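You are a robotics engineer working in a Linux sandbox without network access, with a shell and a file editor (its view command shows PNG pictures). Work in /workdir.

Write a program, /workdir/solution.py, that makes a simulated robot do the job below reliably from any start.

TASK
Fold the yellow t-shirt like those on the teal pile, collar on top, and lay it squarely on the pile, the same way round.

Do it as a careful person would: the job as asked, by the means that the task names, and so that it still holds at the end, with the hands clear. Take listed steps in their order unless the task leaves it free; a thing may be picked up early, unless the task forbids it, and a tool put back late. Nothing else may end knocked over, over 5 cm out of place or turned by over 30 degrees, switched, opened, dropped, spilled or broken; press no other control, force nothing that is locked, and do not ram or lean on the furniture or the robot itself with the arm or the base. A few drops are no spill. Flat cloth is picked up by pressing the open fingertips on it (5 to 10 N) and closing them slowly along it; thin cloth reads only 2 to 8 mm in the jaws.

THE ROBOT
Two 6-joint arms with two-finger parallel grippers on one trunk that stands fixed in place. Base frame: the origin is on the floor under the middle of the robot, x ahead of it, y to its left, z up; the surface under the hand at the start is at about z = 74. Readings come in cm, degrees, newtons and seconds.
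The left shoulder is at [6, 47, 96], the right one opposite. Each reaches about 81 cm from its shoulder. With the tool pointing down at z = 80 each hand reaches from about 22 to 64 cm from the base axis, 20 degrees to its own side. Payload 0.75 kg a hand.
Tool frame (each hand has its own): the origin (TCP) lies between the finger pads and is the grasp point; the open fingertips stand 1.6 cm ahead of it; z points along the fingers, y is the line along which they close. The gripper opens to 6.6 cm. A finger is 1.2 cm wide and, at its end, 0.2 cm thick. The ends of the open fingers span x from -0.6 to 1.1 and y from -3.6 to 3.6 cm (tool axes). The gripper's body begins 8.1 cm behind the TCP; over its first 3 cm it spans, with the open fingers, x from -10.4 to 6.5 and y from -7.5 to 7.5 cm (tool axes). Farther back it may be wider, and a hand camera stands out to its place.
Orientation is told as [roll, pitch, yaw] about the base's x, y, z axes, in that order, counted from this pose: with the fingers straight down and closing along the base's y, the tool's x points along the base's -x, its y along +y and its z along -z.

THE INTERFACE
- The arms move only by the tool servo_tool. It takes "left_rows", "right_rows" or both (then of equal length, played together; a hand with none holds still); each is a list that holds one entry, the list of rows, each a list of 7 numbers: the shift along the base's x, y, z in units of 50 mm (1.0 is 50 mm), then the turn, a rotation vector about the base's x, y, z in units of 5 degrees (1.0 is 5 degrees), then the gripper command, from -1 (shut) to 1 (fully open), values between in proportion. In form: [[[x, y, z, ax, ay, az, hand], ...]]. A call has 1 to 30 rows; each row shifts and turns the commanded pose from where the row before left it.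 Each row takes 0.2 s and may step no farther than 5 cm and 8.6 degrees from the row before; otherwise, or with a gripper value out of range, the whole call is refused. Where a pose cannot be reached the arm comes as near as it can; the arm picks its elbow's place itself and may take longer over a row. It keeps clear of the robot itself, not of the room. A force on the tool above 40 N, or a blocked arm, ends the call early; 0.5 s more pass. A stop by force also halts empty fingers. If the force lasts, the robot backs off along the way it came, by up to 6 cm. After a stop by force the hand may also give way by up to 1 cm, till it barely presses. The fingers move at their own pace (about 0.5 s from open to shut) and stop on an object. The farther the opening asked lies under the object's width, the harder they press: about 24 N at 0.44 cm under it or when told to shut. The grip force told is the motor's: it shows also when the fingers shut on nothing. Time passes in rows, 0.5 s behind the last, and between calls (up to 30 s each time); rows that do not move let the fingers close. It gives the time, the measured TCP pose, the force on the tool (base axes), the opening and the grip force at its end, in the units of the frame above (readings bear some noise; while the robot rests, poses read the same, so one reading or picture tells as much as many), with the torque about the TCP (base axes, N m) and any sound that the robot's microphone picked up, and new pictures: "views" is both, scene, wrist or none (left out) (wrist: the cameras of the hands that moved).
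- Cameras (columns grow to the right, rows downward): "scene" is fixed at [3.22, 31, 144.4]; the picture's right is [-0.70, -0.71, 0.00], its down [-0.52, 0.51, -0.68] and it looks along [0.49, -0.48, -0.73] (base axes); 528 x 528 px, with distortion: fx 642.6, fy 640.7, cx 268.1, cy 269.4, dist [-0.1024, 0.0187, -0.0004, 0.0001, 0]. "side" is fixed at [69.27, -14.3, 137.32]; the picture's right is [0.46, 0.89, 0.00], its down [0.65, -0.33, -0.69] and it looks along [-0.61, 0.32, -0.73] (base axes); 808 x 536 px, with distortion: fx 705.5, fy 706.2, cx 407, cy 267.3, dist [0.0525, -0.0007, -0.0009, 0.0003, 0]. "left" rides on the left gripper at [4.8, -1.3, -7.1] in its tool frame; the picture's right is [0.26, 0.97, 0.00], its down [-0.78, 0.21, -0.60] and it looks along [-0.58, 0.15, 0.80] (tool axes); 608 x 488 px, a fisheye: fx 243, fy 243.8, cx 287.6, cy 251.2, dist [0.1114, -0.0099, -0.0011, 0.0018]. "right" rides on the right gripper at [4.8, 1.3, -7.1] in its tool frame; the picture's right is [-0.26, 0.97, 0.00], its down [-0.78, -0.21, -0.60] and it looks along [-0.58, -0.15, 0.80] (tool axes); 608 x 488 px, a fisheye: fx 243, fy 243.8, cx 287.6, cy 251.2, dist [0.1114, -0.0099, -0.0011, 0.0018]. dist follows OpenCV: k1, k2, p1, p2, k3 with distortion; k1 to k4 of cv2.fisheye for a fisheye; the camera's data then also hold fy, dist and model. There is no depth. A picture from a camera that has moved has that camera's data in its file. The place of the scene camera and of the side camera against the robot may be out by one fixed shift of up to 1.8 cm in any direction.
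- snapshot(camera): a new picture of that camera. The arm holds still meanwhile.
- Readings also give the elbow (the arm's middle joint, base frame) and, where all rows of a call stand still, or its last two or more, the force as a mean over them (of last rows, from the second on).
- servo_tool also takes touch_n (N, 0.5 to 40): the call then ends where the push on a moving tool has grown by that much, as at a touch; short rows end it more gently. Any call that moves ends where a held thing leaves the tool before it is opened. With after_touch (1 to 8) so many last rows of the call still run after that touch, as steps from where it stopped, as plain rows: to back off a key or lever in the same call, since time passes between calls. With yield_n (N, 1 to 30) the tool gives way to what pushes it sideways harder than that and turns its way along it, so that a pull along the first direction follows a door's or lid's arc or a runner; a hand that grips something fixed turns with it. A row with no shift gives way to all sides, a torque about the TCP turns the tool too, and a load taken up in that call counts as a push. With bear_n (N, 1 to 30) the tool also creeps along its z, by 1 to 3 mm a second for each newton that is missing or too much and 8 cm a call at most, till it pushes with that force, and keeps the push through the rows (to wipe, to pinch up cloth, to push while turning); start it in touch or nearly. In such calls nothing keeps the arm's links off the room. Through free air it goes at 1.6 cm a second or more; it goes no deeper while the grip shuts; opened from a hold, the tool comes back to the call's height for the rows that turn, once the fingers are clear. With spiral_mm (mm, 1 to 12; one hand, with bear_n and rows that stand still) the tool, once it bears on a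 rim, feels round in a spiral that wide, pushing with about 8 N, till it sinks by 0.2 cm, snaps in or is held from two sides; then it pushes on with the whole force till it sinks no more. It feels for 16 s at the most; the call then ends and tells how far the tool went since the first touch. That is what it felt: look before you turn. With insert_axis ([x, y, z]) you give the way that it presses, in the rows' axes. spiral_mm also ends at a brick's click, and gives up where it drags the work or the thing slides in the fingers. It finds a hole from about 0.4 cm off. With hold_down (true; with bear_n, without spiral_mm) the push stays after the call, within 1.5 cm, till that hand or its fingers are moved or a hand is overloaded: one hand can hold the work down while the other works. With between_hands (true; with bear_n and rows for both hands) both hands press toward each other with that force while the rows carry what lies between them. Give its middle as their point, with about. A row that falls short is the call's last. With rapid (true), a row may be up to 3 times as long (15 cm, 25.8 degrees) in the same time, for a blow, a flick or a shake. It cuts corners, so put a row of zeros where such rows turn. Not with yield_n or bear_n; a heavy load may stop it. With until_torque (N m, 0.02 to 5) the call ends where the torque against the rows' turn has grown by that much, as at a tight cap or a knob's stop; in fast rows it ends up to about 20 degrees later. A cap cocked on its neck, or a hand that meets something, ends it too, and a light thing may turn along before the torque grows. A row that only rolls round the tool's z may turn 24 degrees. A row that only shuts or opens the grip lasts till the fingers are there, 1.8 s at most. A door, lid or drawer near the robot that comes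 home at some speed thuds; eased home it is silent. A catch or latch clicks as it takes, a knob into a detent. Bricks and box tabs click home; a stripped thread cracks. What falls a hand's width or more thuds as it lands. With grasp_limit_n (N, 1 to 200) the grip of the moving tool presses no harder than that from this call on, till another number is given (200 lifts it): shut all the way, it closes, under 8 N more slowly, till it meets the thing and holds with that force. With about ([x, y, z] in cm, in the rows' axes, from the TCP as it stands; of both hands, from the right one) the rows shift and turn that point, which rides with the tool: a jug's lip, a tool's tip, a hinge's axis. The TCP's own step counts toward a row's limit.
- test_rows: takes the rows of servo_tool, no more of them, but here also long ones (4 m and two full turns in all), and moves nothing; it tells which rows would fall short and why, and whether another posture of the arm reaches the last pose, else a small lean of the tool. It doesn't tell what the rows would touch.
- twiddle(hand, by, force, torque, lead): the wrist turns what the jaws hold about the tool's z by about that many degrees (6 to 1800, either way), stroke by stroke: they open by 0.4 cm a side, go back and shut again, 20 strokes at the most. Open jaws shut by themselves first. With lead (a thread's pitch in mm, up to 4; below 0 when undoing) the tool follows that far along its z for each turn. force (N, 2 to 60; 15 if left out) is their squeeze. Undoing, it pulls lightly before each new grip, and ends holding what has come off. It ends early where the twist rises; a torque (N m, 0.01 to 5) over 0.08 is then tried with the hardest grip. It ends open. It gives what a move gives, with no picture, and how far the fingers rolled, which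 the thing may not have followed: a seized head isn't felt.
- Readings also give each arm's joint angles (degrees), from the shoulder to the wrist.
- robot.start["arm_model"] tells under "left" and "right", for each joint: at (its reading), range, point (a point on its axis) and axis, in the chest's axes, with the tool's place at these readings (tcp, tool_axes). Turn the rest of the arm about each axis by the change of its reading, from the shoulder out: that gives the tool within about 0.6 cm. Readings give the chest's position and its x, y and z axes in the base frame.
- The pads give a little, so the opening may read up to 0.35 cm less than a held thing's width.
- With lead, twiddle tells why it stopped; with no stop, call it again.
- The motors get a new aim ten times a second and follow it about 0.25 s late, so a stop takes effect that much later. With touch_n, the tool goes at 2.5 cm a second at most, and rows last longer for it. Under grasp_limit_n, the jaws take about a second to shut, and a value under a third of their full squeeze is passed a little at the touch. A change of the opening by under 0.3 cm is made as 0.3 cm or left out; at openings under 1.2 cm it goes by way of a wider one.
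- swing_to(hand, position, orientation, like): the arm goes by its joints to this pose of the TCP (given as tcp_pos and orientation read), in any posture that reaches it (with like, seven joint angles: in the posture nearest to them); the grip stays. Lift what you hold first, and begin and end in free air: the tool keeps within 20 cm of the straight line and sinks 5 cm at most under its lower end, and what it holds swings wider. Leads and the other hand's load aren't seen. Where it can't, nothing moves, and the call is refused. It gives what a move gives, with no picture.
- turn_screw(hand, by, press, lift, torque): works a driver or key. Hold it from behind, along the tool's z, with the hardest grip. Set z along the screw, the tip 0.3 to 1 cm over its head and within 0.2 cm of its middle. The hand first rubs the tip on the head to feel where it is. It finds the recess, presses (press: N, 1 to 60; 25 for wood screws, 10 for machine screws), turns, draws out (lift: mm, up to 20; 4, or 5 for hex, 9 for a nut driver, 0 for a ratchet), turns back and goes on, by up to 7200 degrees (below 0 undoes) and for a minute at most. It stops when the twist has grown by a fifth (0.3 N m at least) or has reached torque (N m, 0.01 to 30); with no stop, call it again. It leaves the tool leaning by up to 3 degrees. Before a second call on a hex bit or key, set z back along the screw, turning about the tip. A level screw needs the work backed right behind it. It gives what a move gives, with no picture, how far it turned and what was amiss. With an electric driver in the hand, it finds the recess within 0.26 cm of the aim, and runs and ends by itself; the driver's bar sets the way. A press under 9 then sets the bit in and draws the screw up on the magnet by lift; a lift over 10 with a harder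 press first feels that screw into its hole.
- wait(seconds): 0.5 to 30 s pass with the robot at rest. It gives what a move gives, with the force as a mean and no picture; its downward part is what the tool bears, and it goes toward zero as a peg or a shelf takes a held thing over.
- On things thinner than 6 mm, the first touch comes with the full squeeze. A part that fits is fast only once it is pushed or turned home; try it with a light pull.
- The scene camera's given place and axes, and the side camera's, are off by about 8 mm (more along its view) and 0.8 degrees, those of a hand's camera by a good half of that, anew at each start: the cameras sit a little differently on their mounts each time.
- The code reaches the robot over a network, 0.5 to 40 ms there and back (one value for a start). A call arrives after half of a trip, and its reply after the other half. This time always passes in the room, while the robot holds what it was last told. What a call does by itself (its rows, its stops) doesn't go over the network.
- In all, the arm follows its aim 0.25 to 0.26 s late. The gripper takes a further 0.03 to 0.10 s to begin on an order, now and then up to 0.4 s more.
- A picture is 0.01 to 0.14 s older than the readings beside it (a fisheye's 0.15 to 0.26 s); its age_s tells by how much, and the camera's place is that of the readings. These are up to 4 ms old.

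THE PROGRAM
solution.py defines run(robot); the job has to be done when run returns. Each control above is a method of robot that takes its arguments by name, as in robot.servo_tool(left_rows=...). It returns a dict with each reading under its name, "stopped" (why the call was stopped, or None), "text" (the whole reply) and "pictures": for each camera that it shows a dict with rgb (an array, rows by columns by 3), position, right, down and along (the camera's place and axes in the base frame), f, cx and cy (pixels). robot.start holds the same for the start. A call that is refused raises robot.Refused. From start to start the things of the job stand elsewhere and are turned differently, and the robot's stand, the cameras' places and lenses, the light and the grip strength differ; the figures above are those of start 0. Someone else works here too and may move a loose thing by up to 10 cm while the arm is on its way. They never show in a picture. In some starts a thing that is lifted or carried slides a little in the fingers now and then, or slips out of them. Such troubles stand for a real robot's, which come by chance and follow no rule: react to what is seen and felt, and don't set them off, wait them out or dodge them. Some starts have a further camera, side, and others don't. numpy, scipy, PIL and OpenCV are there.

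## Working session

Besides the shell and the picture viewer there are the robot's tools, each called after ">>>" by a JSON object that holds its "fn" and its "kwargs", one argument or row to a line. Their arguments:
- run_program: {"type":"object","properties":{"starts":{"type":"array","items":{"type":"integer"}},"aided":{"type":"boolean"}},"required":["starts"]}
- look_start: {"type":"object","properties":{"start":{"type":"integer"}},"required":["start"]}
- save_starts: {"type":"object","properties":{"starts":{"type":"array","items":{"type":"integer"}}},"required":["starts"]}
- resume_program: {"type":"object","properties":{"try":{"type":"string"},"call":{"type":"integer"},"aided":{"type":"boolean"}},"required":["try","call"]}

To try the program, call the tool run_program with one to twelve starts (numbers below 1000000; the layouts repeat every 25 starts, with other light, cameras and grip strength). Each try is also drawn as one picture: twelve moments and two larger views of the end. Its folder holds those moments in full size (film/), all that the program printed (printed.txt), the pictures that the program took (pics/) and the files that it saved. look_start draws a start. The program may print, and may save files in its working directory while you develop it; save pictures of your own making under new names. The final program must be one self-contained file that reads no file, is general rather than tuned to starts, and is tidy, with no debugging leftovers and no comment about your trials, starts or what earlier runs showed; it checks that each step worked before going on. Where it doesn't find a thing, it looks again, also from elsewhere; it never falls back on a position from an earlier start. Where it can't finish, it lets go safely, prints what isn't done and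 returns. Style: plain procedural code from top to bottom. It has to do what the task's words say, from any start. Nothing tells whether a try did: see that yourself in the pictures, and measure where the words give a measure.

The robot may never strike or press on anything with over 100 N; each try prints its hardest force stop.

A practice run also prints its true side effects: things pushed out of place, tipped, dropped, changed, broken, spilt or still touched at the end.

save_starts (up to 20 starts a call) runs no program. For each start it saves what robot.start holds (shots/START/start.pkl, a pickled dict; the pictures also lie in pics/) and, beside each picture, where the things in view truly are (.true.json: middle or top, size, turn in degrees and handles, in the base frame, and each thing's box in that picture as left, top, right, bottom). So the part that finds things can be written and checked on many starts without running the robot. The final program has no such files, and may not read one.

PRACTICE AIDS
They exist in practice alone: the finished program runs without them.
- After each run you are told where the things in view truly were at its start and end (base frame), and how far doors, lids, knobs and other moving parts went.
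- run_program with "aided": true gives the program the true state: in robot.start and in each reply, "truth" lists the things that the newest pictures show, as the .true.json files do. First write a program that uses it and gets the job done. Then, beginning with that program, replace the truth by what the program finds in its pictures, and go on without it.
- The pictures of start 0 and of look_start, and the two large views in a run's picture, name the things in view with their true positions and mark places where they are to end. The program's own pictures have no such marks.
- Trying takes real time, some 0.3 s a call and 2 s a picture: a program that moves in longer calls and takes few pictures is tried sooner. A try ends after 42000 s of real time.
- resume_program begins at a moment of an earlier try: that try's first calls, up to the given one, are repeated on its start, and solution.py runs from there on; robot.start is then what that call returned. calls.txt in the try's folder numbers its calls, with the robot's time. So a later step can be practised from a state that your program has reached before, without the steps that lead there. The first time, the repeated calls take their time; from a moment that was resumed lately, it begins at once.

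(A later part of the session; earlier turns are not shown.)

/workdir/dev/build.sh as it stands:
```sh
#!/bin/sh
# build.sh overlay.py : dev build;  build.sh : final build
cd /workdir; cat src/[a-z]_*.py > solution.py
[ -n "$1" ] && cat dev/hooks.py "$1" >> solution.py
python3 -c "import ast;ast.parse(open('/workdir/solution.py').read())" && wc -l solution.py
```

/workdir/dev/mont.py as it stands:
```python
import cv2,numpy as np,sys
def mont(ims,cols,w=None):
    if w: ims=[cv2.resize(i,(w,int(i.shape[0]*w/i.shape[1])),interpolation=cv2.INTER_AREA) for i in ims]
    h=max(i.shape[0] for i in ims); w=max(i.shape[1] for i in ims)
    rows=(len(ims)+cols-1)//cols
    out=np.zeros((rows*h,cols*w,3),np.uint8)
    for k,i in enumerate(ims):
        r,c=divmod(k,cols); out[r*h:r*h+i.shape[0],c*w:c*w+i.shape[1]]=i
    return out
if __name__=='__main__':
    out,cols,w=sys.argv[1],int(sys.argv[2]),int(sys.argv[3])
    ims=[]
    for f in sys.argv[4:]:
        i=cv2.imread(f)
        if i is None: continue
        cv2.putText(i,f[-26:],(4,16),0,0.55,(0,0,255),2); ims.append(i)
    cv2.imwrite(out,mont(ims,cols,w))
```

```bash
cd /workdir; for s in 4 20 21 9; do echo == $s; grep -v "n=[0-9]* \[.*6.6\]" runs/007_start$s/log.txt | cut -c1-250; done; ls runs/007_start4/pics | grep png
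```

```text
== 4
rough [16.37  4.64  0.  ]
calib [19.37  6.83 -0.23] [0.99 0.98] 0.967488210432825 1.757718801498413 
 [ 0.29 -0.17 -0.04 -0.55  0.22  0.42  0.27  0.23 -0.09 -4.42 -1.54  1.04 -0.27  0.72 -1.51] 
 [ 0.21 -0.69  0.01 -0.08 -0.14  0.18 -1.25 -0.68 -0.33  3.97 -0.93 -0.45  0.47 -0.36 -0.67]
SAVED calib call 18
  truth  19 {'centre': [42.1, 5.8, 74.2], 'top_z': 74.8, 'own_corners': [[18.8, -10.7, 74.2], [19.1, 22.6, 74.2], [53.8, 30.9, 74.3], [53.4, -19.5, 74.3]], 'lies_open': 1.0, 'neck': [62.4, 5.6, 74.2]}
#20 t=18.7 real=26 r n=8 [ 50.3 -14.6  90.  -32.4   0.    0.    3.6] d=[-0.12  0.04  0.06] dR=[-0.2  0.   0.5] F=[-7.1, -6.2, -0.2] o=3.59 g=0.1  
#20 t=18.7 real=26 l n=8 [ 24.3  -7.5  90.  -40.2  20.    0.    3.6] d=[-0.22  0.07 -0.11] dR=[ 0.2  0.2 -0.2] F=[-1.7, 7.9, -1.2] o=3.59 g=0.1  
#21 t=20.1 real=27 r n=4 [ 50.3 -14.6  76.7 -32.4   0.    0.    3.6] d=[-0.21 -0.37 -0.21] dR=[-0.1  0.3 -0.7] F=[1.2, 0.6, 1.7] o=3.59 g=0.1  
#21 t=20.1 real=27 l n=4 [ 24.3  -7.5  76.7 -40.2  20.    0.    3.6] d=[-0.07 -0.04  2.24] dR=[-0.4 -0.4 -0.4] F=[1.3, -1.7, 5.4] o=3.59 g=0.1  
#22 t=20.8 real=28 r n=3 [ 50.3 -14.6  74.6 -32.4   0.    0.    3.6] d=[0.31 0.01 1.51] dR=[ 0.4 -0.3 -0.4] F=[-6.0, -4.0, 0.5] o=3.59 g=0.0  
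#22 t=20.8 real=28 l n=3 [ 24.3  -7.5  74.6 -40.2  20.    0.    3.6] d=[-0.07 -0.04  4.34] dR=[-0.4 -0.4 -0.4] F=[0.6, -1.0, 5.6] o=3.59 g=0.1  
#23 t=22.5 real=37 r n=6 [ 50.3 -14.6  74.6 -32.4   0.    0.    3.6] d=[ 0.42  0.05 -0.08] dR=[ 0.4 -0.5 -0.4] F=[-3.6, -2.9, 4.7] o=3.59 g=0.3 {'bear_n': 7} 
#23 t=22.5 real=37 l n=6 [ 24.3  -7.5  74.6 -40.2  20.    0.    3.6] d=[-0.08 -0.13  4.18] dR=[-0.6 -0.3 -0.4] F=[-1.2, 5.2, 8.5] o=3.59 g=0.1 {'bear_n': 7} 
  truth pressed 24 {'centre': [42.1, 5.8, 74.2], 'top_z': 74.8, 'own_corners': [[18.8, -10.7, 74.2], [19.1, 22.6, 74.2], [53.8, 30.9, 74.3], [53.4, -19.5, 74.3]], 'lies_open': 1.0, 'neck': [62.4, 5.6, 74.2]}
#25 t=24.7 real=79 r n=8 [ 50.3 -14.6  74.6 -32.4   0.    0.    3.6] d=[ 1.75  1.46 -0.13] dR=[ 0.8 -1.1  0. ] F=[-7.9, -7.1, 8.8] o=0.39 g=9.9 {'bear_n': 7} 
#25 t=24.7 real=79 l n=8 [ 24.3  -7.5  74.6 -40.2  20.    0.    3.6] d=[1.11 0.98 2.42] dR=[-0.2 -0.1 -0.6] F=[-1.7, 1.0, 6.8] o=0.0 g=25.4 {'bear_n': 7} 
  truth closed 26 {'centre': [42.4, 5.6, 74.2], 'top_z': 76.1, 'own_corners': [[19.3, -11.2, 74.2], [19.3, 22.2, 74.2], [53.9, 30.7, 74.2], [53.7, -17.3, 75.6]], 'lies_open': 1.0, 'neck': [62.3, 5.4, 74.2]}
SAVED pinched call 26
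pull -10.329381747541955
#27 t=25.4 real=97 r n=9 [ 51.2 -22.1  79.5 -32.4   0.    0.    0. ] d=[-0.49  9.12 -4.6 ] dR=[-1.   1.2  0.3] F=[-1.0, -1.1, -2.6] o=0.39 g=10.5  
#27 t=25.4 real=97 l n=9 [ 25.5 -16.   76.7 -40.2  27.    0.    0. ] d=[0.33 9.53 0.09] dR=[ 4.   5.1 -0.6] F=[0.6, -2.0, 6.5] o=0.0 g=24.7  
  truth pulled 28 {'centre': [42.3, 5.6, 74.3], 'top_z': 76.5, 'own_corners': [[19.3, -11.1, 74.2], [19.3, 22.2, 74.2], [53.9, 30.7, 74.2], [52.5, -17.1, 75.7]], 'lies_open': 1.0, 'neck': [62.3, 5.3, 74.2]}
#29 t=26.2 real=113 r n=6 [ 51.3 -13.6  83.8  -0.2   0.    0.    0. ] d=[-0.65 -1.51 -6.86] dR=[ -0.7   0.5 -30.2] F=[6.4, 5.4, -2.2] o=0.39 g=10.4  
#29 t=26.2 real=113 l n=6 [ 25.5 -13.5  78.3 -40.2  20.    0.    0. ] d=[ 0.45  6.99 -1.66] dR=[-0.1 -0.4 -0.5] F=[-0.9, 5.7, 8.3] o=0.0 g=25.0  
  truth up 30 {'centre': [42.3, 4.2, 74.4], 'top_z': 77.9, 'own_corners': [[18.5, -11.3, 74.2], [20.1, 21.9, 74.2], [55.0, 28.8, 74.2], [52.1, -19.4, 76.9]], 'lies_open': 1.0, 'neck': [62.2, 3.0, 74.2]}
#31 t=27.1 real=133 r n=6 [51.3 -5.1 79.9 31.9 11.   0.   0. ] d=[-0.22 -9.17 -0.54] dR=[ -1.7  11.6 -48.5] F=[-0.1, -0.7, -3.9] o=0.39 g=10.4  
#31 t=27.1 real=133 l n=6 [ 25.5 -11.   77.2 -40.2  20.    0.    0. ] d=[ 0.87  3.2  -0.85] dR=[ 0.8 -0.5 -0.3] F=[1.5, 9.9, 6.1] o=0.0 g=24.7  
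#32 t=28.0 real=150 r n=4 [51.3 -3.8 76.  31.9 13.   0.   0. ] d=[ 0.13 -8.69  4.6 ] dR=[ -0.9  11.7 -40.1] F=[-3.1, -3.2, -1.2] o=0.39 g=10.0  
#32 t=28.0 real=150 l n=4 [ 25.5 -10.6  76.  -40.2  20.    0.    0. ] d=[0.89 2.81 0.29] dR=[ 0.9 -0.5 -0.3] F=[1.6, 10.2, 4.7] o=0.0 g=24.7  
  truth down 33 {'centre': [42.6, 4.2, 74.8], 'top_z': 81.4, 'own_corners': [[19.2, -12.0, 74.2], [20.0, 21.3, 74.2], [55.1, 28.6, 74.2], [54.5, -15.7, 80.5]], 'lies_open': 0.99, 'neck': [62.2, 2.8, 74.2]}
#34 t=28.8 real=164 r n=7 [51.3 -3.8 86.  31.9 16.   0.   3. ] d=[ 0.24 -6.86 -5.22] dR=[ -0.5  11.8 -31.9] F=[-4.6, -3.1, 0.8] o=1.48 g=0.0  
#34 t=28.8 real=164 l n=7 [ 25.5 -10.6  86.  -40.2  20.    0.    3. ] d=[ 0.89  2.81 -9.71] dR=[ 0.9 -0.5 -0.3] F=[2.5, 5.8, 6.1] o=1.48 g=0.0  
  truth end 41 {'centre': [42.5, 4.0, 74.3], 'top_z': 76.6, 'own_corners': [[19.2, -12.0, 74.2], [20.0, 21.3, 74.2], [55.1, 28.6, 74.2], [53.0, -19.6, 75.0]], 'lies_open': 1.0, 'neck': [62.2, 2.9, 74.2]}
SAVED fold1 call 41
== 20
rough [19.94  2.17  5.  ]
calib [20.13  4.92 -0.66] [0.99 0.99] 0.9238553137476302 2.142442464828491 
 [-0.72  0.3  -0.06  0.26  0.29 -0.67 -0.22 -0.18 -0.8  -0.74  0.27  0.6   0.03  1.35 -0.78] 
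 [ 0.38  0.52  0.06  0.06 -0.1   0.21  0.84 -0.76 -0.39 -2.7   0.54  2.    0.44  0.47 -1.49]
SAVED calib call 18
  truth  19 {'centre': [43.5, 4.5, 74.2], 'top_z': 74.8, 'own_corners': [[20.2, -11.9, 74.2], [20.5, 21.4, 74.2], [55.3, 29.6, 74.3], [54.7, -20.9, 74.3]], 'lies_open': 1.0, 'neck': [63.8, 4.3, 74.2]}
#20 t=19.5 real=27 r n=9 [ 51.  -16.5  90.  -32.9   0.    0.    4.4] d=[-0.17  0.01 -0.35] dR=[-0.2  0.3  0.3] F=[-6.9, -4.8, -0.9] o=4.29 g=0.0  
#20 t=19.5 real=27 l n=9 [ 25.   -9.1  90.  -40.7  20.    0.    4.4] d=[ 0.06  0.31 -0.32] dR=[ 0.7 -0.  -0.3] F=[-2.3, 6.8, 0.6] o=4.33 g=0.1  
#21 t=20.9 real=28 r n=4 [ 51.  -16.5  76.7 -32.9   0.    0.    4.4] d=[-0.17 -0.11  0.05] dR=[ 0.1 -0.1  0.1] F=[2.2, 1.3, 2.2] o=4.29 g=0.1  
#21 t=20.9 real=28 l n=4 [ 25.   -9.1  76.7 -40.7  20.    0.    4.4] d=[-0.03  0.22  0.74] dR=[ 0.1  0.1 -0.3] F=[0.8, -0.8, 1.1] o=4.33 g=0.1  
#22 t=21.8 real=31 r n=3 [ 51.  -16.5  74.6 -32.9   0.    0.    4.4] d=[ 0.13 -0.02  0.63] dR=[-0.1  0.1 -0.2] F=[-6.6, -3.9, 2.0] o=4.29 g=0.0  
#22 t=21.8 real=31 l n=3 [ 25.   -9.1  74.6 -40.7  20.    0.    4.4] d=[0.09 0.19 1.79] dR=[ 0.1 -0.   0.3] F=[-2.1, 6.2, 2.4] o=4.33 g=0.0  
#23 t=23.6 real=49 r n=6 [ 51.  -16.5  74.6 -32.9   0.    0.    4.4] d=[ 0.41  0.17 -0.08] dR=[ 0.3 -0.5 -0.2] F=[-7.3, -5.1, 10.0] o=4.29 g=0.3 {'bear_n': 7} 
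#23 t=23.6 real=49 l n=6 [ 25.   -9.1  74.6 -40.7  20.    0.    4.4] d=[ 0.44 -0.4   1.6 ] dR=[-0.7 -0.3  0.3] F=[0.1, 6.9, 6.2] o=4.33 g=0.0 {'bear_n': 7} 
  truth pressed 24 {'centre': [43.6, 4.5, 74.2], 'top_z': 74.8, 'own_corners': [[20.2, -11.9, 74.2], [20.5, 21.4, 74.2], [55.3, 29.6, 74.2], [54.8, -20.7, 74.2]], 'lies_open': 1.0, 'neck': [63.8, 4.3, 74.2]}
#25 t=25.8 real=90 r n=8 [ 51.  -16.5  74.6 -32.9   0.    0.    4.4] d=[ 1.85  1.86 -0.16] dR=[ 0.7 -1.  -0.7] F=[-7.9, -7.3, 9.2] o=0.52 g=3.0 {'bear_n': 7} 
#25 t=25.8 real=90 l n=8 [ 25.   -9.1  74.6 -40.7  20.    0.    4.4] d=[1.52 0.81 0.09] dR=[-0.7 -0.   0. ] F=[-0.1, -3.6, 4.0] o=0.0 g=25.5 {'bear_n': 7} 
  truth closed 26 {'centre': [44.0, 4.4, 74.3], 'top_z': 76.7, 'own_corners': [[21.0, -12.2, 74.2], [20.7, 20.8, 74.2], [55.3, 29.4, 74.2], [55.6, -18.3, 75.2]], 'lies_open': 1.0, 'neck': [63.9, 4.2, 74.2]}
SAVED pinched call 26
pull -8.419870287603185
#27 t=27.9 real=135 r n=8 [ 52.2 -21.8  79.2 -32.9   0.    0.    0. ] d=[-0.62  0.14 -1.3 ] dR=[-0.9  1.6  0.1] F=[7.8, 4.0, -2.2] o=0.33 g=32.8  
#27 t=27.9 real=135 l n=8 [ 26.4 -15.6  76.5 -40.7  26.    0.    0. ] d=[ 0.16  1.14 -0.6 ] dR=[ 2.   1.3 -0. ] F=[-1.1, 8.5, 1.8] o=0.0 g=25.6  
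  truth pulled 28 {'centre': [45.3, -1.7, 74.6], 'top_z': 79.8, 'own_corners': [[20.5, -15.5, 74.2], [24.3, 17.4, 74.2], [59.7, 21.8, 74.2], [54.4, -25.2, 78.1]], 'lies_open': 1.0, 'neck': [65.0, -4.4, 74.2]}
#29 t=29.7 real=178 r n=6 [ 52.3 -13.9  83.3  -0.7   0.    0.    0. ] d=[ 0.15 -0.16  0.43] dR=[ 0.7 -0.2 -0.5] F=[-9.0, -6.1, 0.5] o=0.33 g=33.3  
#29 t=29.7 real=178 l n=6 [ 26.4 -13.6  77.8 -40.7  20.    0.    0. ] d=[-0.15  0.13 -0.81] dR=[0.6 0.  0.3] F=[1.0, -3.6, -2.8] o=0.0 g=25.3  
  truth up 30 {'centre': [45.6, -1.0, 75.4], 'top_z': 85.8, 'own_corners': [[21.8, -16.6, 74.4], [24.2, 16.7, 74.2], [59.8, 21.8, 74.2], [57.1, -15.4, 84.2]], 'lies_open': 0.91, 'neck': [65.0, -4.4, 74.2]}
#31 t=31.5 real=217 r n=6 [52.4 -5.9 79.7 31.6 12.   0.   0. ] d=[-0.19 -0.02 -0.12] dR=[-0.1  0.5  0.2] F=[-7.9, -6.5, 0.6] o=0.33 g=32.7  
#31 t=31.5 real=217 l n=6 [ 26.4 -11.6  76.9 -40.7  20.    0.    0. ] d=[ 0.04 -0.31  0.18] dR=[-0.6 -0.  -0.5] F=[2.6, -9.8, -1.8] o=0.0 g=25.4  
#32 t=32.8 real=241 r n=4 [52.4 -4.7 76.  31.6 14.   0.   0. ] d=[ 0.04 -0.11 -0.13] dR=[ 0.  -0.1  0.5] F=[1.9, 1.2, 2.0] o=0.33 g=33.2  
#32 t=32.8 real=241 l n=4 [ 26.5 -11.3  76.  -40.7  20.    0.    0. ] d=[0.07 0.19 0.13] dR=[ 0.  -0.3  0.3] F=[-0.7, 0.4, -1.0] o=0.0 g=25.8  
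  truth down 33 {'centre': [45.6, 0.4, 74.5], 'top_z': 78.9, 'own_corners': [[21.4, -12.5, 75.8], [24.2, 16.7, 74.2], [59.8, 21.8, 74.2], [56.8, -3.2, 77.6]], 'lies_open': 0.83, 'neck': [65.0, -4.4, 74.2]}
#34 t=34.8 real=271 r n=7 [52.4 -4.7 86.  31.6 17.   0.   3. ] d=[ 0.28  0.02 -0.61] dR=[-0.5  0.4  0. ] F=[9.2, 7.8, -1.2] o=3.03 g=0.1  
#34 t=34.8 real=271 l n=7 [ 26.5 -11.3  86.  -40.7  20.    0.    3. ] d=[ 0.07 -0.4   0.2 ] dR=[-0.3  0.1  0.5] F=[0.4, -0.9, -2.2] o=3.03 g=0.0  
  truth end 41 {'centre': [45.6, 0.5, 74.4], 'top_z': 76.7, 'own_corners': [[21.4, -12.8, 75.9], [24.2, 16.7, 74.2], [59.8, 21.8, 74.2], [56.2, -0.9, 75.9]], 'lies_open': 0.83, 'neck': [65.0, -4.4, 74.2]}
SAVED fold1 call 41
== 21
rough [ 20.11   8.32 -10.  ]
calib [20.96  7.43 -6.62] [0.99 0.99] 0.8603990764809741 1.7316274642944336 
 [-0.16 -0.21  0.   -0.    0.02 -0.01 -0.2  -0.12  0.14 -1.16 -0.1  -0.35 -0.08  0.11 -0.39] 
 [ 0.21  0.13 -0.07  0.01  0.3  -0.24  1.03 -1.02 -0.2  -3.35 -0.67 -1.31  0.89  0.1  -0.99]
SAVED calib call 18
  truth  19 {'centre': [43.9, 4.4, 74.2], 'top_z': 74.8, 'own_corners': [[19.0, -9.5, 74.2], [22.8, 23.6, 74.2], [58.2, 28.2, 74.3], [52.4, -22.0, 74.3]], 'lies_open': 1.0, 'neck': [64.1, 2.1, 74.2]}
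#20 t=18.3 real=26 r n=8 [ 49.1 -17.7  90.  -38.9   0.    0.    3. ] d=[-0.17 -0.14 -0.32] dR=[-0.4  0.2  0.2] F=[-6.4, -4.4, -0.8] o=3.01 g=0.1  
#20 t=18.3 real=26 l n=8 [ 24.2  -7.6  90.  -46.6  20.    0.    3. ] d=[ 0.17  0.04 -0.2 ] dR=[ 0.2 -0.2 -0. ] F=[-1.9, 7.6, -1.3] o=3.01 g=0.2  
#21 t=19.6 real=27 r n=4 [ 49.1 -17.7  76.7 -38.9   0.    0.    3. ] d=[-0.08 -0.03  0.31] dR=[-0.1 -0.1 -0.1] F=[1.7, 1.3, 2.1] o=3.01 g=0.1  
#21 t=19.6 real=27 l n=4 [ 24.2  -7.6  76.7 -46.6  20.    0.    3. ] d=[-0.19  0.39  1.95] dR=[ 0.1  0.2 -0.3] F=[0.8, -2.1, 3.2] o=3.01 g=0.1  
#22 t=20.4 real=27 r n=3 [ 49.1 -17.7  74.6 -38.9   0.    0.    3. ] d=[-0.28 -0.17  1.09] dR=[-0.5  0.5  0.1] F=[-4.3, -2.8, 1.2] o=3.01 g=0.0  
#22 t=20.4 real=27 l n=3 [ 24.2  -7.6  74.6 -46.6  20.    0.    3. ] d=[-0.17  0.42  3.95] dR=[ 0.2  0.1 -0.4] F=[0.3, -0.6, 1.6] o=3.01 g=0.0  
#23 t=22.1 real=41 r n=6 [ 49.1 -17.7  74.6 -38.9   0.    0.    3. ] d=[-0.    0.06 -0.18] dR=[ 0.1 -0.2  0.2] F=[-4.3, -2.9, 7.2] o=2.99 g=0.1 {'bear_n': 7} 
#23 t=22.1 real=41 l n=6 [ 24.2  -7.6  74.6 -46.6  20.    0.    3. ] d=[0.02 0.44 2.35] dR=[ 0.7  0.2 -0.5] F=[-0.9, 8.7, 4.5] o=3.01 g=0.1 {'bear_n': 7} 
  truth pressed 24 {'centre': [43.9, 4.4, 74.2], 'top_z': 74.8, 'own_corners': [[19.0, -9.5, 74.2], [22.8, 23.6, 74.2], [58.2, 28.2, 74.3], [52.4, -21.9, 74.3]], 'lies_open': 1.0, 'neck': [64.1, 2.1, 74.2]}
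#25 t=24.2 real=83 r n=8 [ 49.1 -17.7  74.6 -38.9   0.    0.    3. ] d=[ 1.09  1.15 -0.1 ] dR=[ 0.3 -0.5 -0.4] F=[-8.2, -6.0, 9.4] o=0.32 g=24.7 {'bear_n': 7} 
#25 t=24.2 real=83 l n=8 [ 24.2  -7.6  74.6 -46.6  20.    0.    3. ] d=[1.48 0.58 1.32] dR=[-0.1  0.1 -0.5] F=[-0.4, 0.2, 4.3] o=0.0 g=18.3 {'bear_n': 7} 
  truth closed 26 {'centre': [44.0, 4.3, 74.2], 'top_z': 75.7, 'own_corners': [[19.1, -9.6, 74.2], [22.9, 23.5, 74.2], [58.3, 28.0, 74.2], [52.6, -20.6, 75.3]], 'lies_open': 1.0, 'neck': [63.9, 1.9, 74.2]}
SAVED pinched call 26
pull -10.930586543779292
#27 t=25.0 real=102 r n=9 [ 50.2 -26.1  79.7 -38.9   0.    0.    0. ] d=[-0.61  9.6  -4.84] dR=[-0.6  1.   0.2] F=[-2.0, -0.6, -3.1] o=0.32 g=24.9  
#27 t=25.0 real=102 l n=9 [ 25.4 -17.1  76.9 -46.6  29.    0.    0. ] d=[ 0.33 10.06 -1.1 ] dR=[ 6.6  6.3 -0.6] F=[0.9, 0.3, 3.0] o=0.0 g=17.7  
  truth pulled 28 {'centre': [44.0, 4.3, 74.3], 'top_z': 75.9, 'own_corners': [[19.1, -9.6, 74.2], [22.9, 23.5, 74.2], [58.3, 27.9, 74.2], [51.7, -20.6, 75.4]], 'lies_open': 1.0, 'neck': [63.9, 1.8, 74.2]}
#29 t=25.7 real=119 r n=6 [ 51.3 -17.1  84.3  -6.6   0.    0.    0. ] d=[-1.12 -1.56 -6.91] dR=[ -0.1   0.2 -30.3] F=[7.8, 5.4, -2.6] o=0.32 g=25.0  
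#29 t=25.7 real=119 l n=6 [ 25.7 -14.1  78.7 -46.6  20.    0.    0. ] d=[ 0.13  6.13 -3.11] dR=[-0.3 -0.6 -0.5] F=[-1.1, 7.9, 3.3] o=0.0 g=17.9  
  truth up 30 {'centre': [44.4, 2.4, 74.5], 'top_z': 78.4, 'own_corners': [[19.6, -11.4, 74.2], [23.6, 21.6, 74.2], [58.8, 26.0, 74.2], [52.3, -22.6, 77.4]], 'lies_open': 1.0, 'neck': [64.0, -0.2, 74.2]}
#31 t=28.3 real=175 r n=6 [52.3 -8.1 80.2 25.6  8.   0.   0. ] d=[ 0.46 -0.25  1.76] dR=[ 2.1  1.1 -0.4] F=[-0.2, 0.6, 2.4] o=0.32 g=25.3  
#31 t=28.3 real=175 l n=6 [ 26.1 -11.2  77.4 -46.6  20.    0.    0. ] d=[-0.18 -0.03 -1.8 ] dR=[1.2 0.1 0. ] F=[3.4, -8.9, -0.1] o=0.0 g=18.5  
#32 t=29.6 real=200 r n=4 [52.5 -6.7 76.  25.6 10.   0.   0. ] d=[-0.02  0.03  0.12] dR=[-0.2 -0.1  0.8] F=[-8.0, -7.7, 2.5] o=0.32 g=24.7  
#32 t=29.6 real=200 l n=4 [ 26.1 -10.7  76.  -46.6  20.    0.    0. ] d=[-0.3  -0.04 -0.17] dR=[ 0.4 -0.1 -0.4] F=[0.7, -5.0, 0.4] o=0.0 g=18.0  
  truth down 33 {'centre': [45.4, 2.5, 74.6], 'top_z': 78.6, 'own_corners': [[23.5, -14.7, 74.3], [23.2, 18.7, 74.2], [59.0, 25.2, 74.2], [56.3, -3.7, 76.9]], 'lies_open': 0.89, 'neck': [63.9, -1.0, 74.2]}
#34 t=31.6 real=230 r n=7 [52.5 -6.7 86.  25.6 13.   0.   3. ] d=[-0.05  0.11 -1.02] dR=[-0.6  1.  -0.2] F=[-0.6, -0.5, -4.1] o=3.01 g=0.0  
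#34 t=31.6 real=230 l n=7 [ 26.1 -10.7  86.  -46.6  20.    0.    3. ] d=[ 0.13 -0.23 -0.43] dR=[-0.1  0.3  0.2] F=[-0.8, 0.9, -2.7] o=2.99 g=0.1  
  truth end 41 {'centre': [45.4, 2.5, 74.6], 'top_z': 79.2, 'own_corners': [[23.5, -14.7, 74.2], [23.2, 18.7, 74.2], [59.0, 25.2, 74.2], [56.4, -3.4, 75.9]], 'lies_open': 0.9, 'neck': [63.9, -1.0, 74.2]}
SAVED fold1 call 41
== 9
rough [ 18.77  10.41 -10.  ]
calib [20.39  5.74 -6.94] [0.99 0.99] 0.8384279948114024 2.4900128841400146 
 [-0.18 -0.49 -0.03  0.48 -0.08 -0.48  0.94 -1.1  -0.13  0.21 -3.96  0.79  0.58  0.54 -0.44] 
 [ 1.09  0.12 -0.14  0.06  0.65 -0.76  0.16 -0.72 -0.24 -3.99  0.42 -1.93  0.02  1.29 -0.39]
SAVED calib call 18
  truth  19 {'centre': [43.0, 3.5, 74.2], 'top_z': 74.8, 'own_corners': [[18.3, -10.8, 74.2], [21.6, 22.4, 74.2], [56.9, 27.5, 74.3], [52.0, -22.7, 74.3]], 'lies_open': 1.0, 'neck': [63.2, 1.6, 74.2]}
#20 t=19.2 real=27 r n=9 [ 48.6 -19.2  90.  -39.1   0.    0.    3.6] d=[-0.29 -0.18 -0.22] dR=[-0.7  0.2  0.5] F=[-7.0, -4.4, -0.9] o=3.61 g=0.1  
#20 t=19.2 real=27 l n=9 [ 23.6  -9.1  90.  -46.9  20.    0.    3.6] d=[-0.08 -0.22 -0.28] dR=[ 0.   0.1 -0.2] F=[-2.4, 7.4, -0.8] o=3.61 g=0.0  
#21 t=20.6 real=28 r n=4 [ 48.6 -19.2  76.7 -39.1   0.    0.    3.6] d=[-0.2  -0.21  0.21] dR=[ 0.2  0.1 -0.9] F=[1.3, 0.9, 1.4] o=3.61 g=0.0  
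#21 t=20.6 real=28 l n=4 [ 23.6  -9.1  76.7 -46.9  20.    0.    3.6] d=[ 0.4  -0.35  1.62] dR=[-1.4 -0.2  0.4] F=[1.6, 1.3, 10.9] o=3.56 g=0.0  
#22 t=21.3 real=29 r n=3 [ 48.6 -19.2  74.6 -39.1   0.    0.    3.6] d=[ 0.13 -0.04  1.34] dR=[ 0.  -0.2 -0.1] F=[-5.4, -3.7, 1.8] o=3.61 g=0.0  
#22 t=21.3 real=29 l n=3 [ 23.6  -9.1  74.6 -46.9  20.    0.    3.6] d=[ 0.67 -0.02  2.73] dR=[-0.7 -0.1  0.8] F=[3.1, -2.3, 4.0] o=3.56 g=0.1  
#23 t=23.1 real=45 r n=6 [ 48.6 -19.2  74.6 -39.1   0.    0.    3.6] d=[ 0.39  0.23 -0.03] dR=[ 0.3 -0.6  0. ] F=[-6.8, -5.0, 6.8] o=3.59 g=0.0 {'bear_n': 7} 
#23 t=23.1 real=45 l n=6 [ 23.6  -9.1  74.6 -46.9  20.    0.    3.6] d=[0.64 0.03 2.26] dR=[-0.4 -0.1  0.4] F=[1.2, 6.8, 10.9] o=3.59 g=0.0 {'bear_n': 7} 
  truth pressed 24 {'centre': [43.1, 3.6, 74.2], 'top_z': 74.8, 'own_corners': [[18.3, -10.8, 74.2], [21.6, 22.4, 74.2], [56.9, 27.5, 74.2], [52.1, -22.5, 74.3]], 'lies_open': 1.0, 'neck': [63.2, 1.6, 74.2]}
#25 t=30.3 real=197 r n=8 [ 48.6 -19.2  74.6 -39.1   0.    0.    3.6] d=[ 0.61  0.45 -0.08] dR=[ 0.5 -1.2  0.3] F=[-2.5, -2.7, 8.0] o=0.46 g=4.7 {'bear_n': 7} 
#25 t=30.3 real=197 l n=8 [ 23.6  -9.1  74.6 -46.9  20.    0.    3.6] d=[ 0.68 -0.02  2.32] dR=[-0.5 -0.2  0.3] F=[1.1, 6.4, 8.4] o=0.0 g=23.2 {'bear_n': 7} 
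  truth closed 26 {'centre': [43.0, 3.1, 74.2], 'top_z': 75.7, 'own_corners': [[18.1, -10.8, 74.2], [21.9, 22.3, 74.2], [57.3, 26.8, 74.2], [50.2, -21.5, 74.1]], 'lies_open': 1.0, 'neck': [62.9, 0.6, 74.2]}
SAVED pinched call 26
pull -7.811288468761511
#27 t=31.1 real=213 r n=8 [ 49.7 -25.7  79.5 -39.1   0.    0.    0. ] d=[-0.89  6.77 -4.61] dR=[-0.3  0.2  0.2] F=[-5.3, -3.5, 0.9] o=0.44 g=4.8  
#27 t=31.1 real=213 l n=8 [ 24.8 -16.7  76.7 -46.9  27.    0.    0. ] d=[-0.51  7.6   0.2 ] dR=[4.6 4.6 0.3] F=[1.9, 4.2, 8.0] o=0.0 g=22.4  
  truth pulled 28 {'centre': [43.0, 3.0, 74.2], 'top_z': 76.0, 'own_corners': [[18.1, -10.8, 74.2], [22.0, 22.3, 74.2], [57.5, 26.5, 74.2], [49.8, -21.7, 74.4]], 'lies_open': 1.0, 'neck': [62.8, 0.3, 74.2]}
#29 t=33.1 real=241 r n=6 [ 50.7 -17.3  83.9  -6.9   0.    0.    0. ] d=[-0.21 -0.29 -0.91] dR=[-0.4  1.1 -0.3] F=[-7.2, -5.2, 0.0] o=0.44 g=4.1  
#29 t=33.1 real=241 l n=6 [ 25.1 -14.2  78.3 -46.9  20.    0.    0. ] d=[-0.51  0.12 -1.58] dR=[ 0.9  0.7 -0.3] F=[3.7, -10.6, -3.1] o=0.0 g=22.8  
  truth up 30 {'centre': [44.5, -2.2, 75.1], 'top_z': 84.3, 'own_corners': [[19.5, -16.0, 74.3], [24.1, 17.0, 74.2], [59.9, 20.1, 74.2], [53.4, -19.1, 83.0]], 'lies_open': 0.95, 'neck': [63.9, -6.3, 74.2]}
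#31 t=35.0 real=275 r n=6 [51.8 -8.8 79.9 25.2  6.   0.   0. ] d=[-0.01 -0.15 -0.38] dR=[-0.7  0.6 -0. ] F=[-2.1, -2.3, 1.5] o=0.41 g=3.6  
#31 t=35.0 real=275 l n=6 [ 25.4 -11.7  77.2 -46.9  20.    0.    0. ] d=[-0.02  0.    0.13] dR=[ 0.  -0.2 -0.4] F=[2.5, -9.8, -2.5] o=0.0 g=23.2  
#32 t=36.3 real=298 r n=4 [51.9 -7.5 76.  25.2  8.   0.   0. ] d=[-0.03  0.05 -0.07] dR=[ 0.6 -0.3  0.5] F=[3.0, 2.4, 0.8] o=0.41 g=4.3  
#32 t=36.3 real=298 l n=4 [ 25.5 -11.3  76.  -46.9  20.    0.    0. ] d=[0.15 0.09 0.5 ] dR=[-0.1 -0.1  0.3] F=[0.4, -2.7, 1.5] o=0.0 g=22.7  
  truth down 33 {'centre': [44.6, -0.7, 74.4], 'top_z': 77.2, 'own_corners': [[19.7, -10.3, 75.2], [24.1, 17.0, 74.2], [59.9, 20.1, 74.2], [55.5, -6.9, 75.6]], 'lies_open': 0.84, 'neck': [63.9, -6.3, 74.2]}
#34 t=38.4 real=329 r n=7 [51.9 -7.5 86.  25.2 11.   0.   3. ] d=[ 0.28 -0.03 -0.7 ] dR=[-0.5  0.4 -0.2] F=[9.7, 8.8, -0.1] o=3.01 g=0.2  
#34 t=38.4 real=329 l n=7 [ 25.5 -11.3  86.  -46.9  20.    0.    3. ] d=[ 0.08 -0.31 -0.08] dR=[-0.1  0.1  0.2] F=[-0.9, 0.6, -2.9] o=3.01 g=0.0  
  truth end 41 {'centre': [44.6, -0.7, 74.5], 'top_z': 77.0, 'own_corners': [[19.7, -10.3, 75.3], [24.1, 17.0, 74.2], [59.9, 20.1, 74.2], [55.9, -6.2, 75.6]], 'lies_open': 0.84, 'neck': [63.9, -6.3, 74.2]}
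SAVED fold1 call 41
000_left.png
000_right.png
000_scene.png
000_side.png
002_left.png
003_right.png
005_left.png
006_right.png
009_left.png
010_right.png
012_left.png
013_right.png
016_left.png
017_right.png
019_left.png
020_right.png
021_side.png
027_side.png
030_side.png
032_side.png
034_side.png
037_side.png
041_left.png
042_right.png
044_left.png
045_right.png
046_side.png
```

```bash
cd /workdir; sed -n 18,36p runs/007_start4/calls.txt | cut -c1-300; python3 dev/mont.py dev/z.png 3 660 runs/007_start4/pics/027_side.png runs/007_start20/pics/{027,030,032,034,046}_side.png runs/007_start21/pics/027_side.png runs/007_start9/pics/027_side.png runs/007_start9/pics/04*_side.png
```

```text
18 13.7 s snapshot
19 16.4 s snapshot
20 18.7 s servo_tool
21 20.1 s servo_tool
22 20.8 s servo_tool
23 22.5 s servo_tool
24 22.5 s snapshot
25 24.7 s servo_tool
26 24.7 s snapshot
27 25.4 s servo_tool
28 25.4 s snapshot
29 26.2 s servo_tool
30 26.2 s snapshot
31 27.1 s servo_tool
32 28.0 s servo_tool
33 28.0 s snapshot
34 28.8 s servo_tool
35 31.5 s servo_tool
36 31.5 s snapshot[ WARN:0@0.069] global loadsave.cpp:275 findDecoder imread_('runs/007_start20/pics/046_side.png'): can't open/read file: check file path/integrity
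[ WARN:0@0.081] global loadsave.cpp:275 findDecoder imread_('runs/007_start9/pics/027_side.png'): can't open/read file: check file path/integrity
```

View /workdir/dev/z.png

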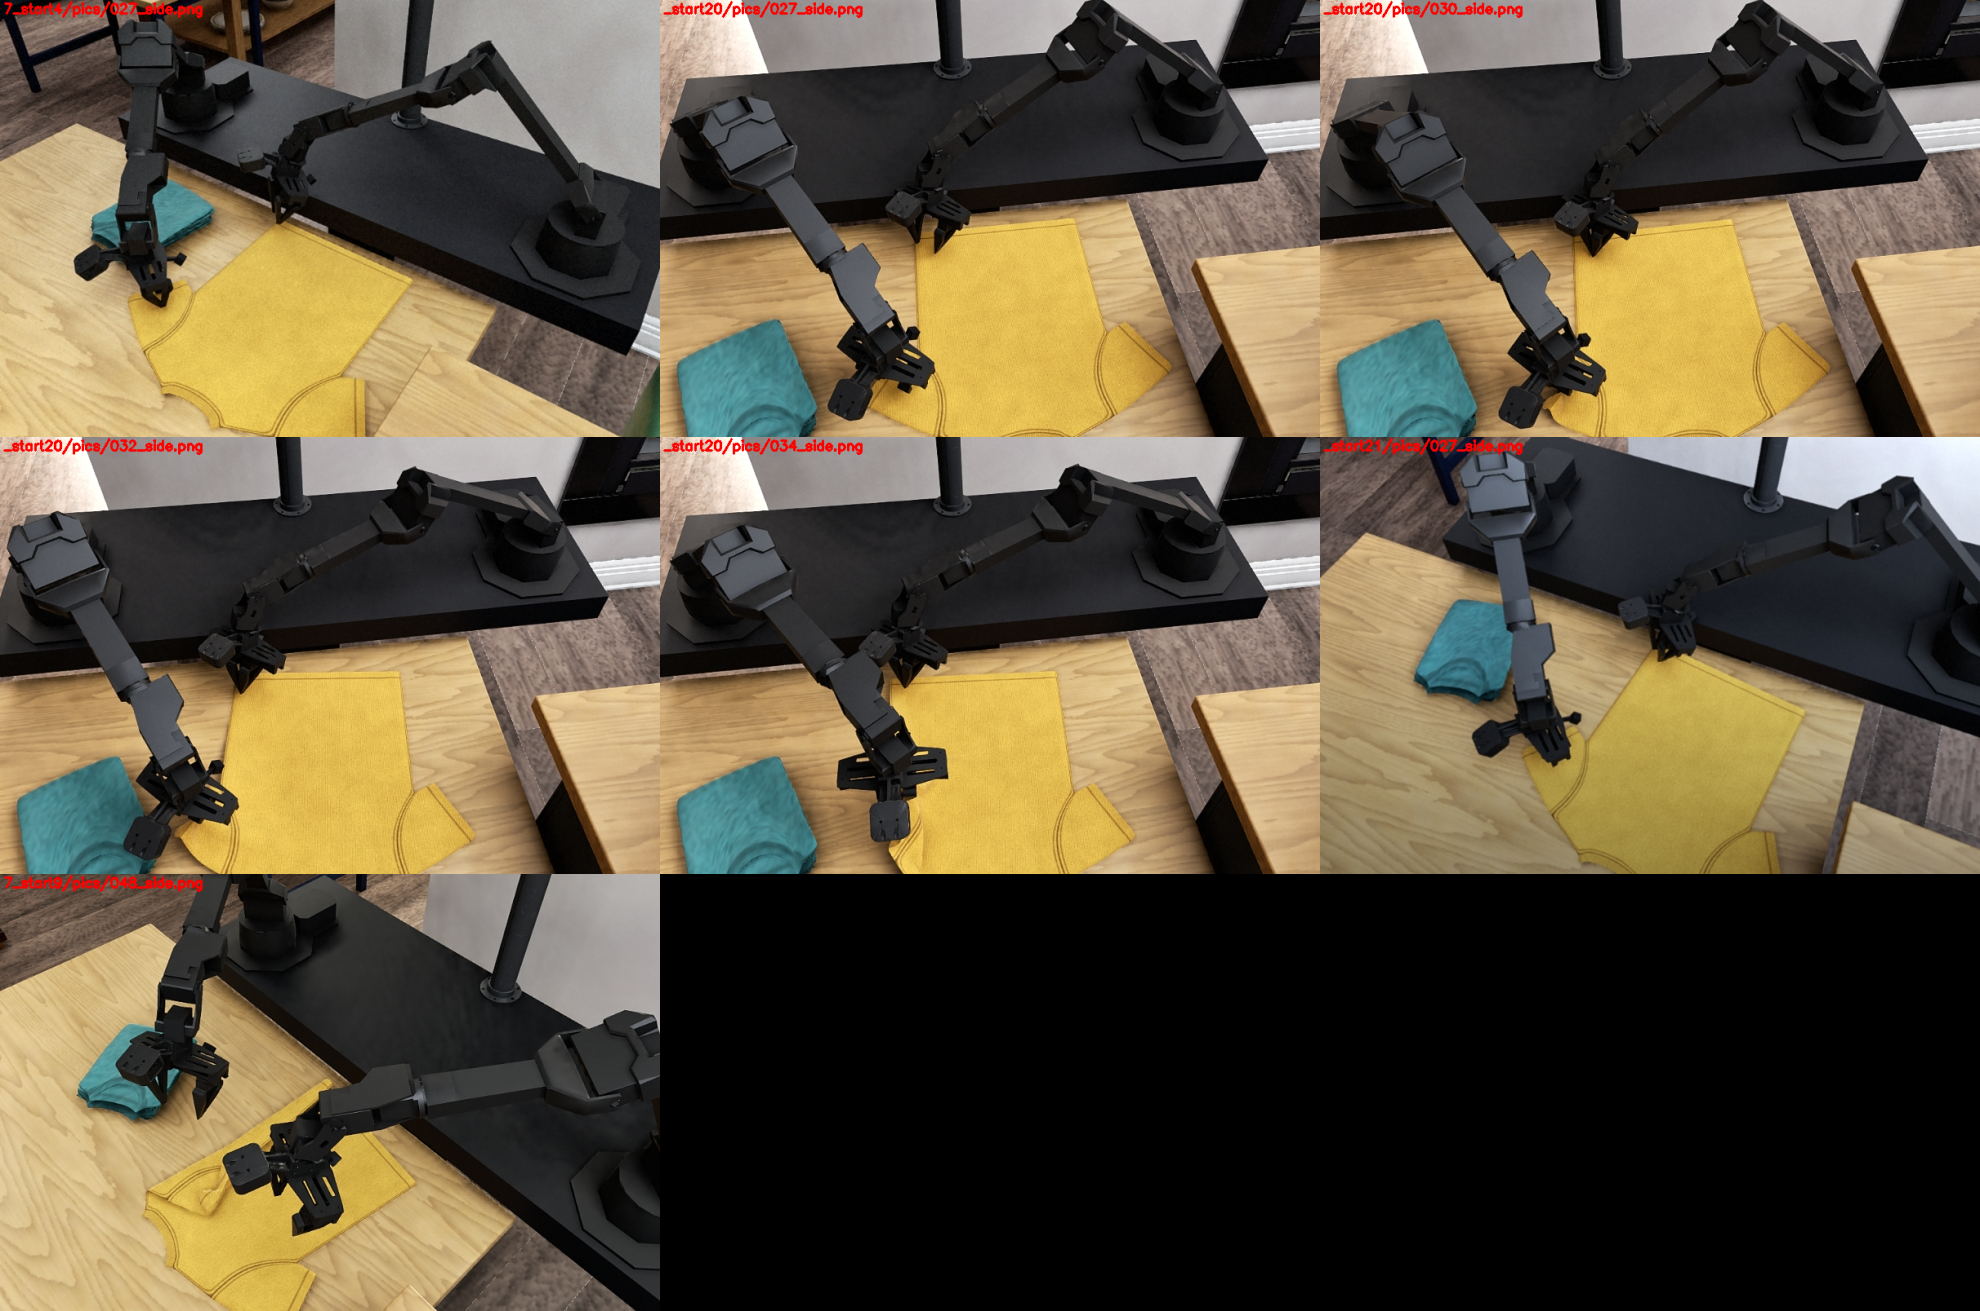

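View /workdir/runs/007_start20/film.png

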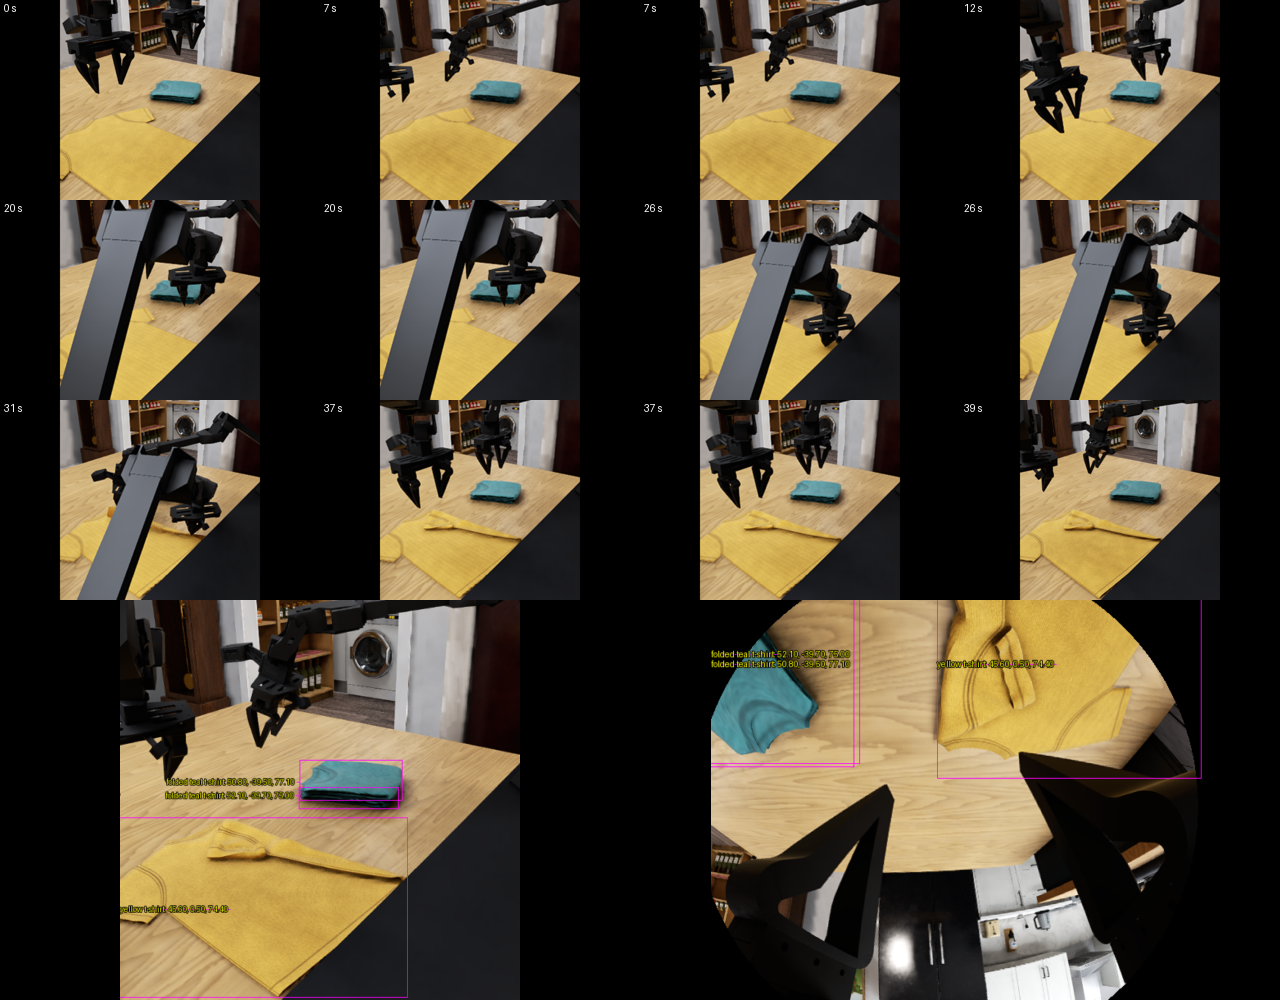

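```bash
cd /workdir; python3 dev/mont.py dev/z.png 2 1000 runs/007_start20/top0.png runs/007_start{20,9,21}/top1.png; cat runs/007_start4/printed.txt | head
```

```text
(no output)
```

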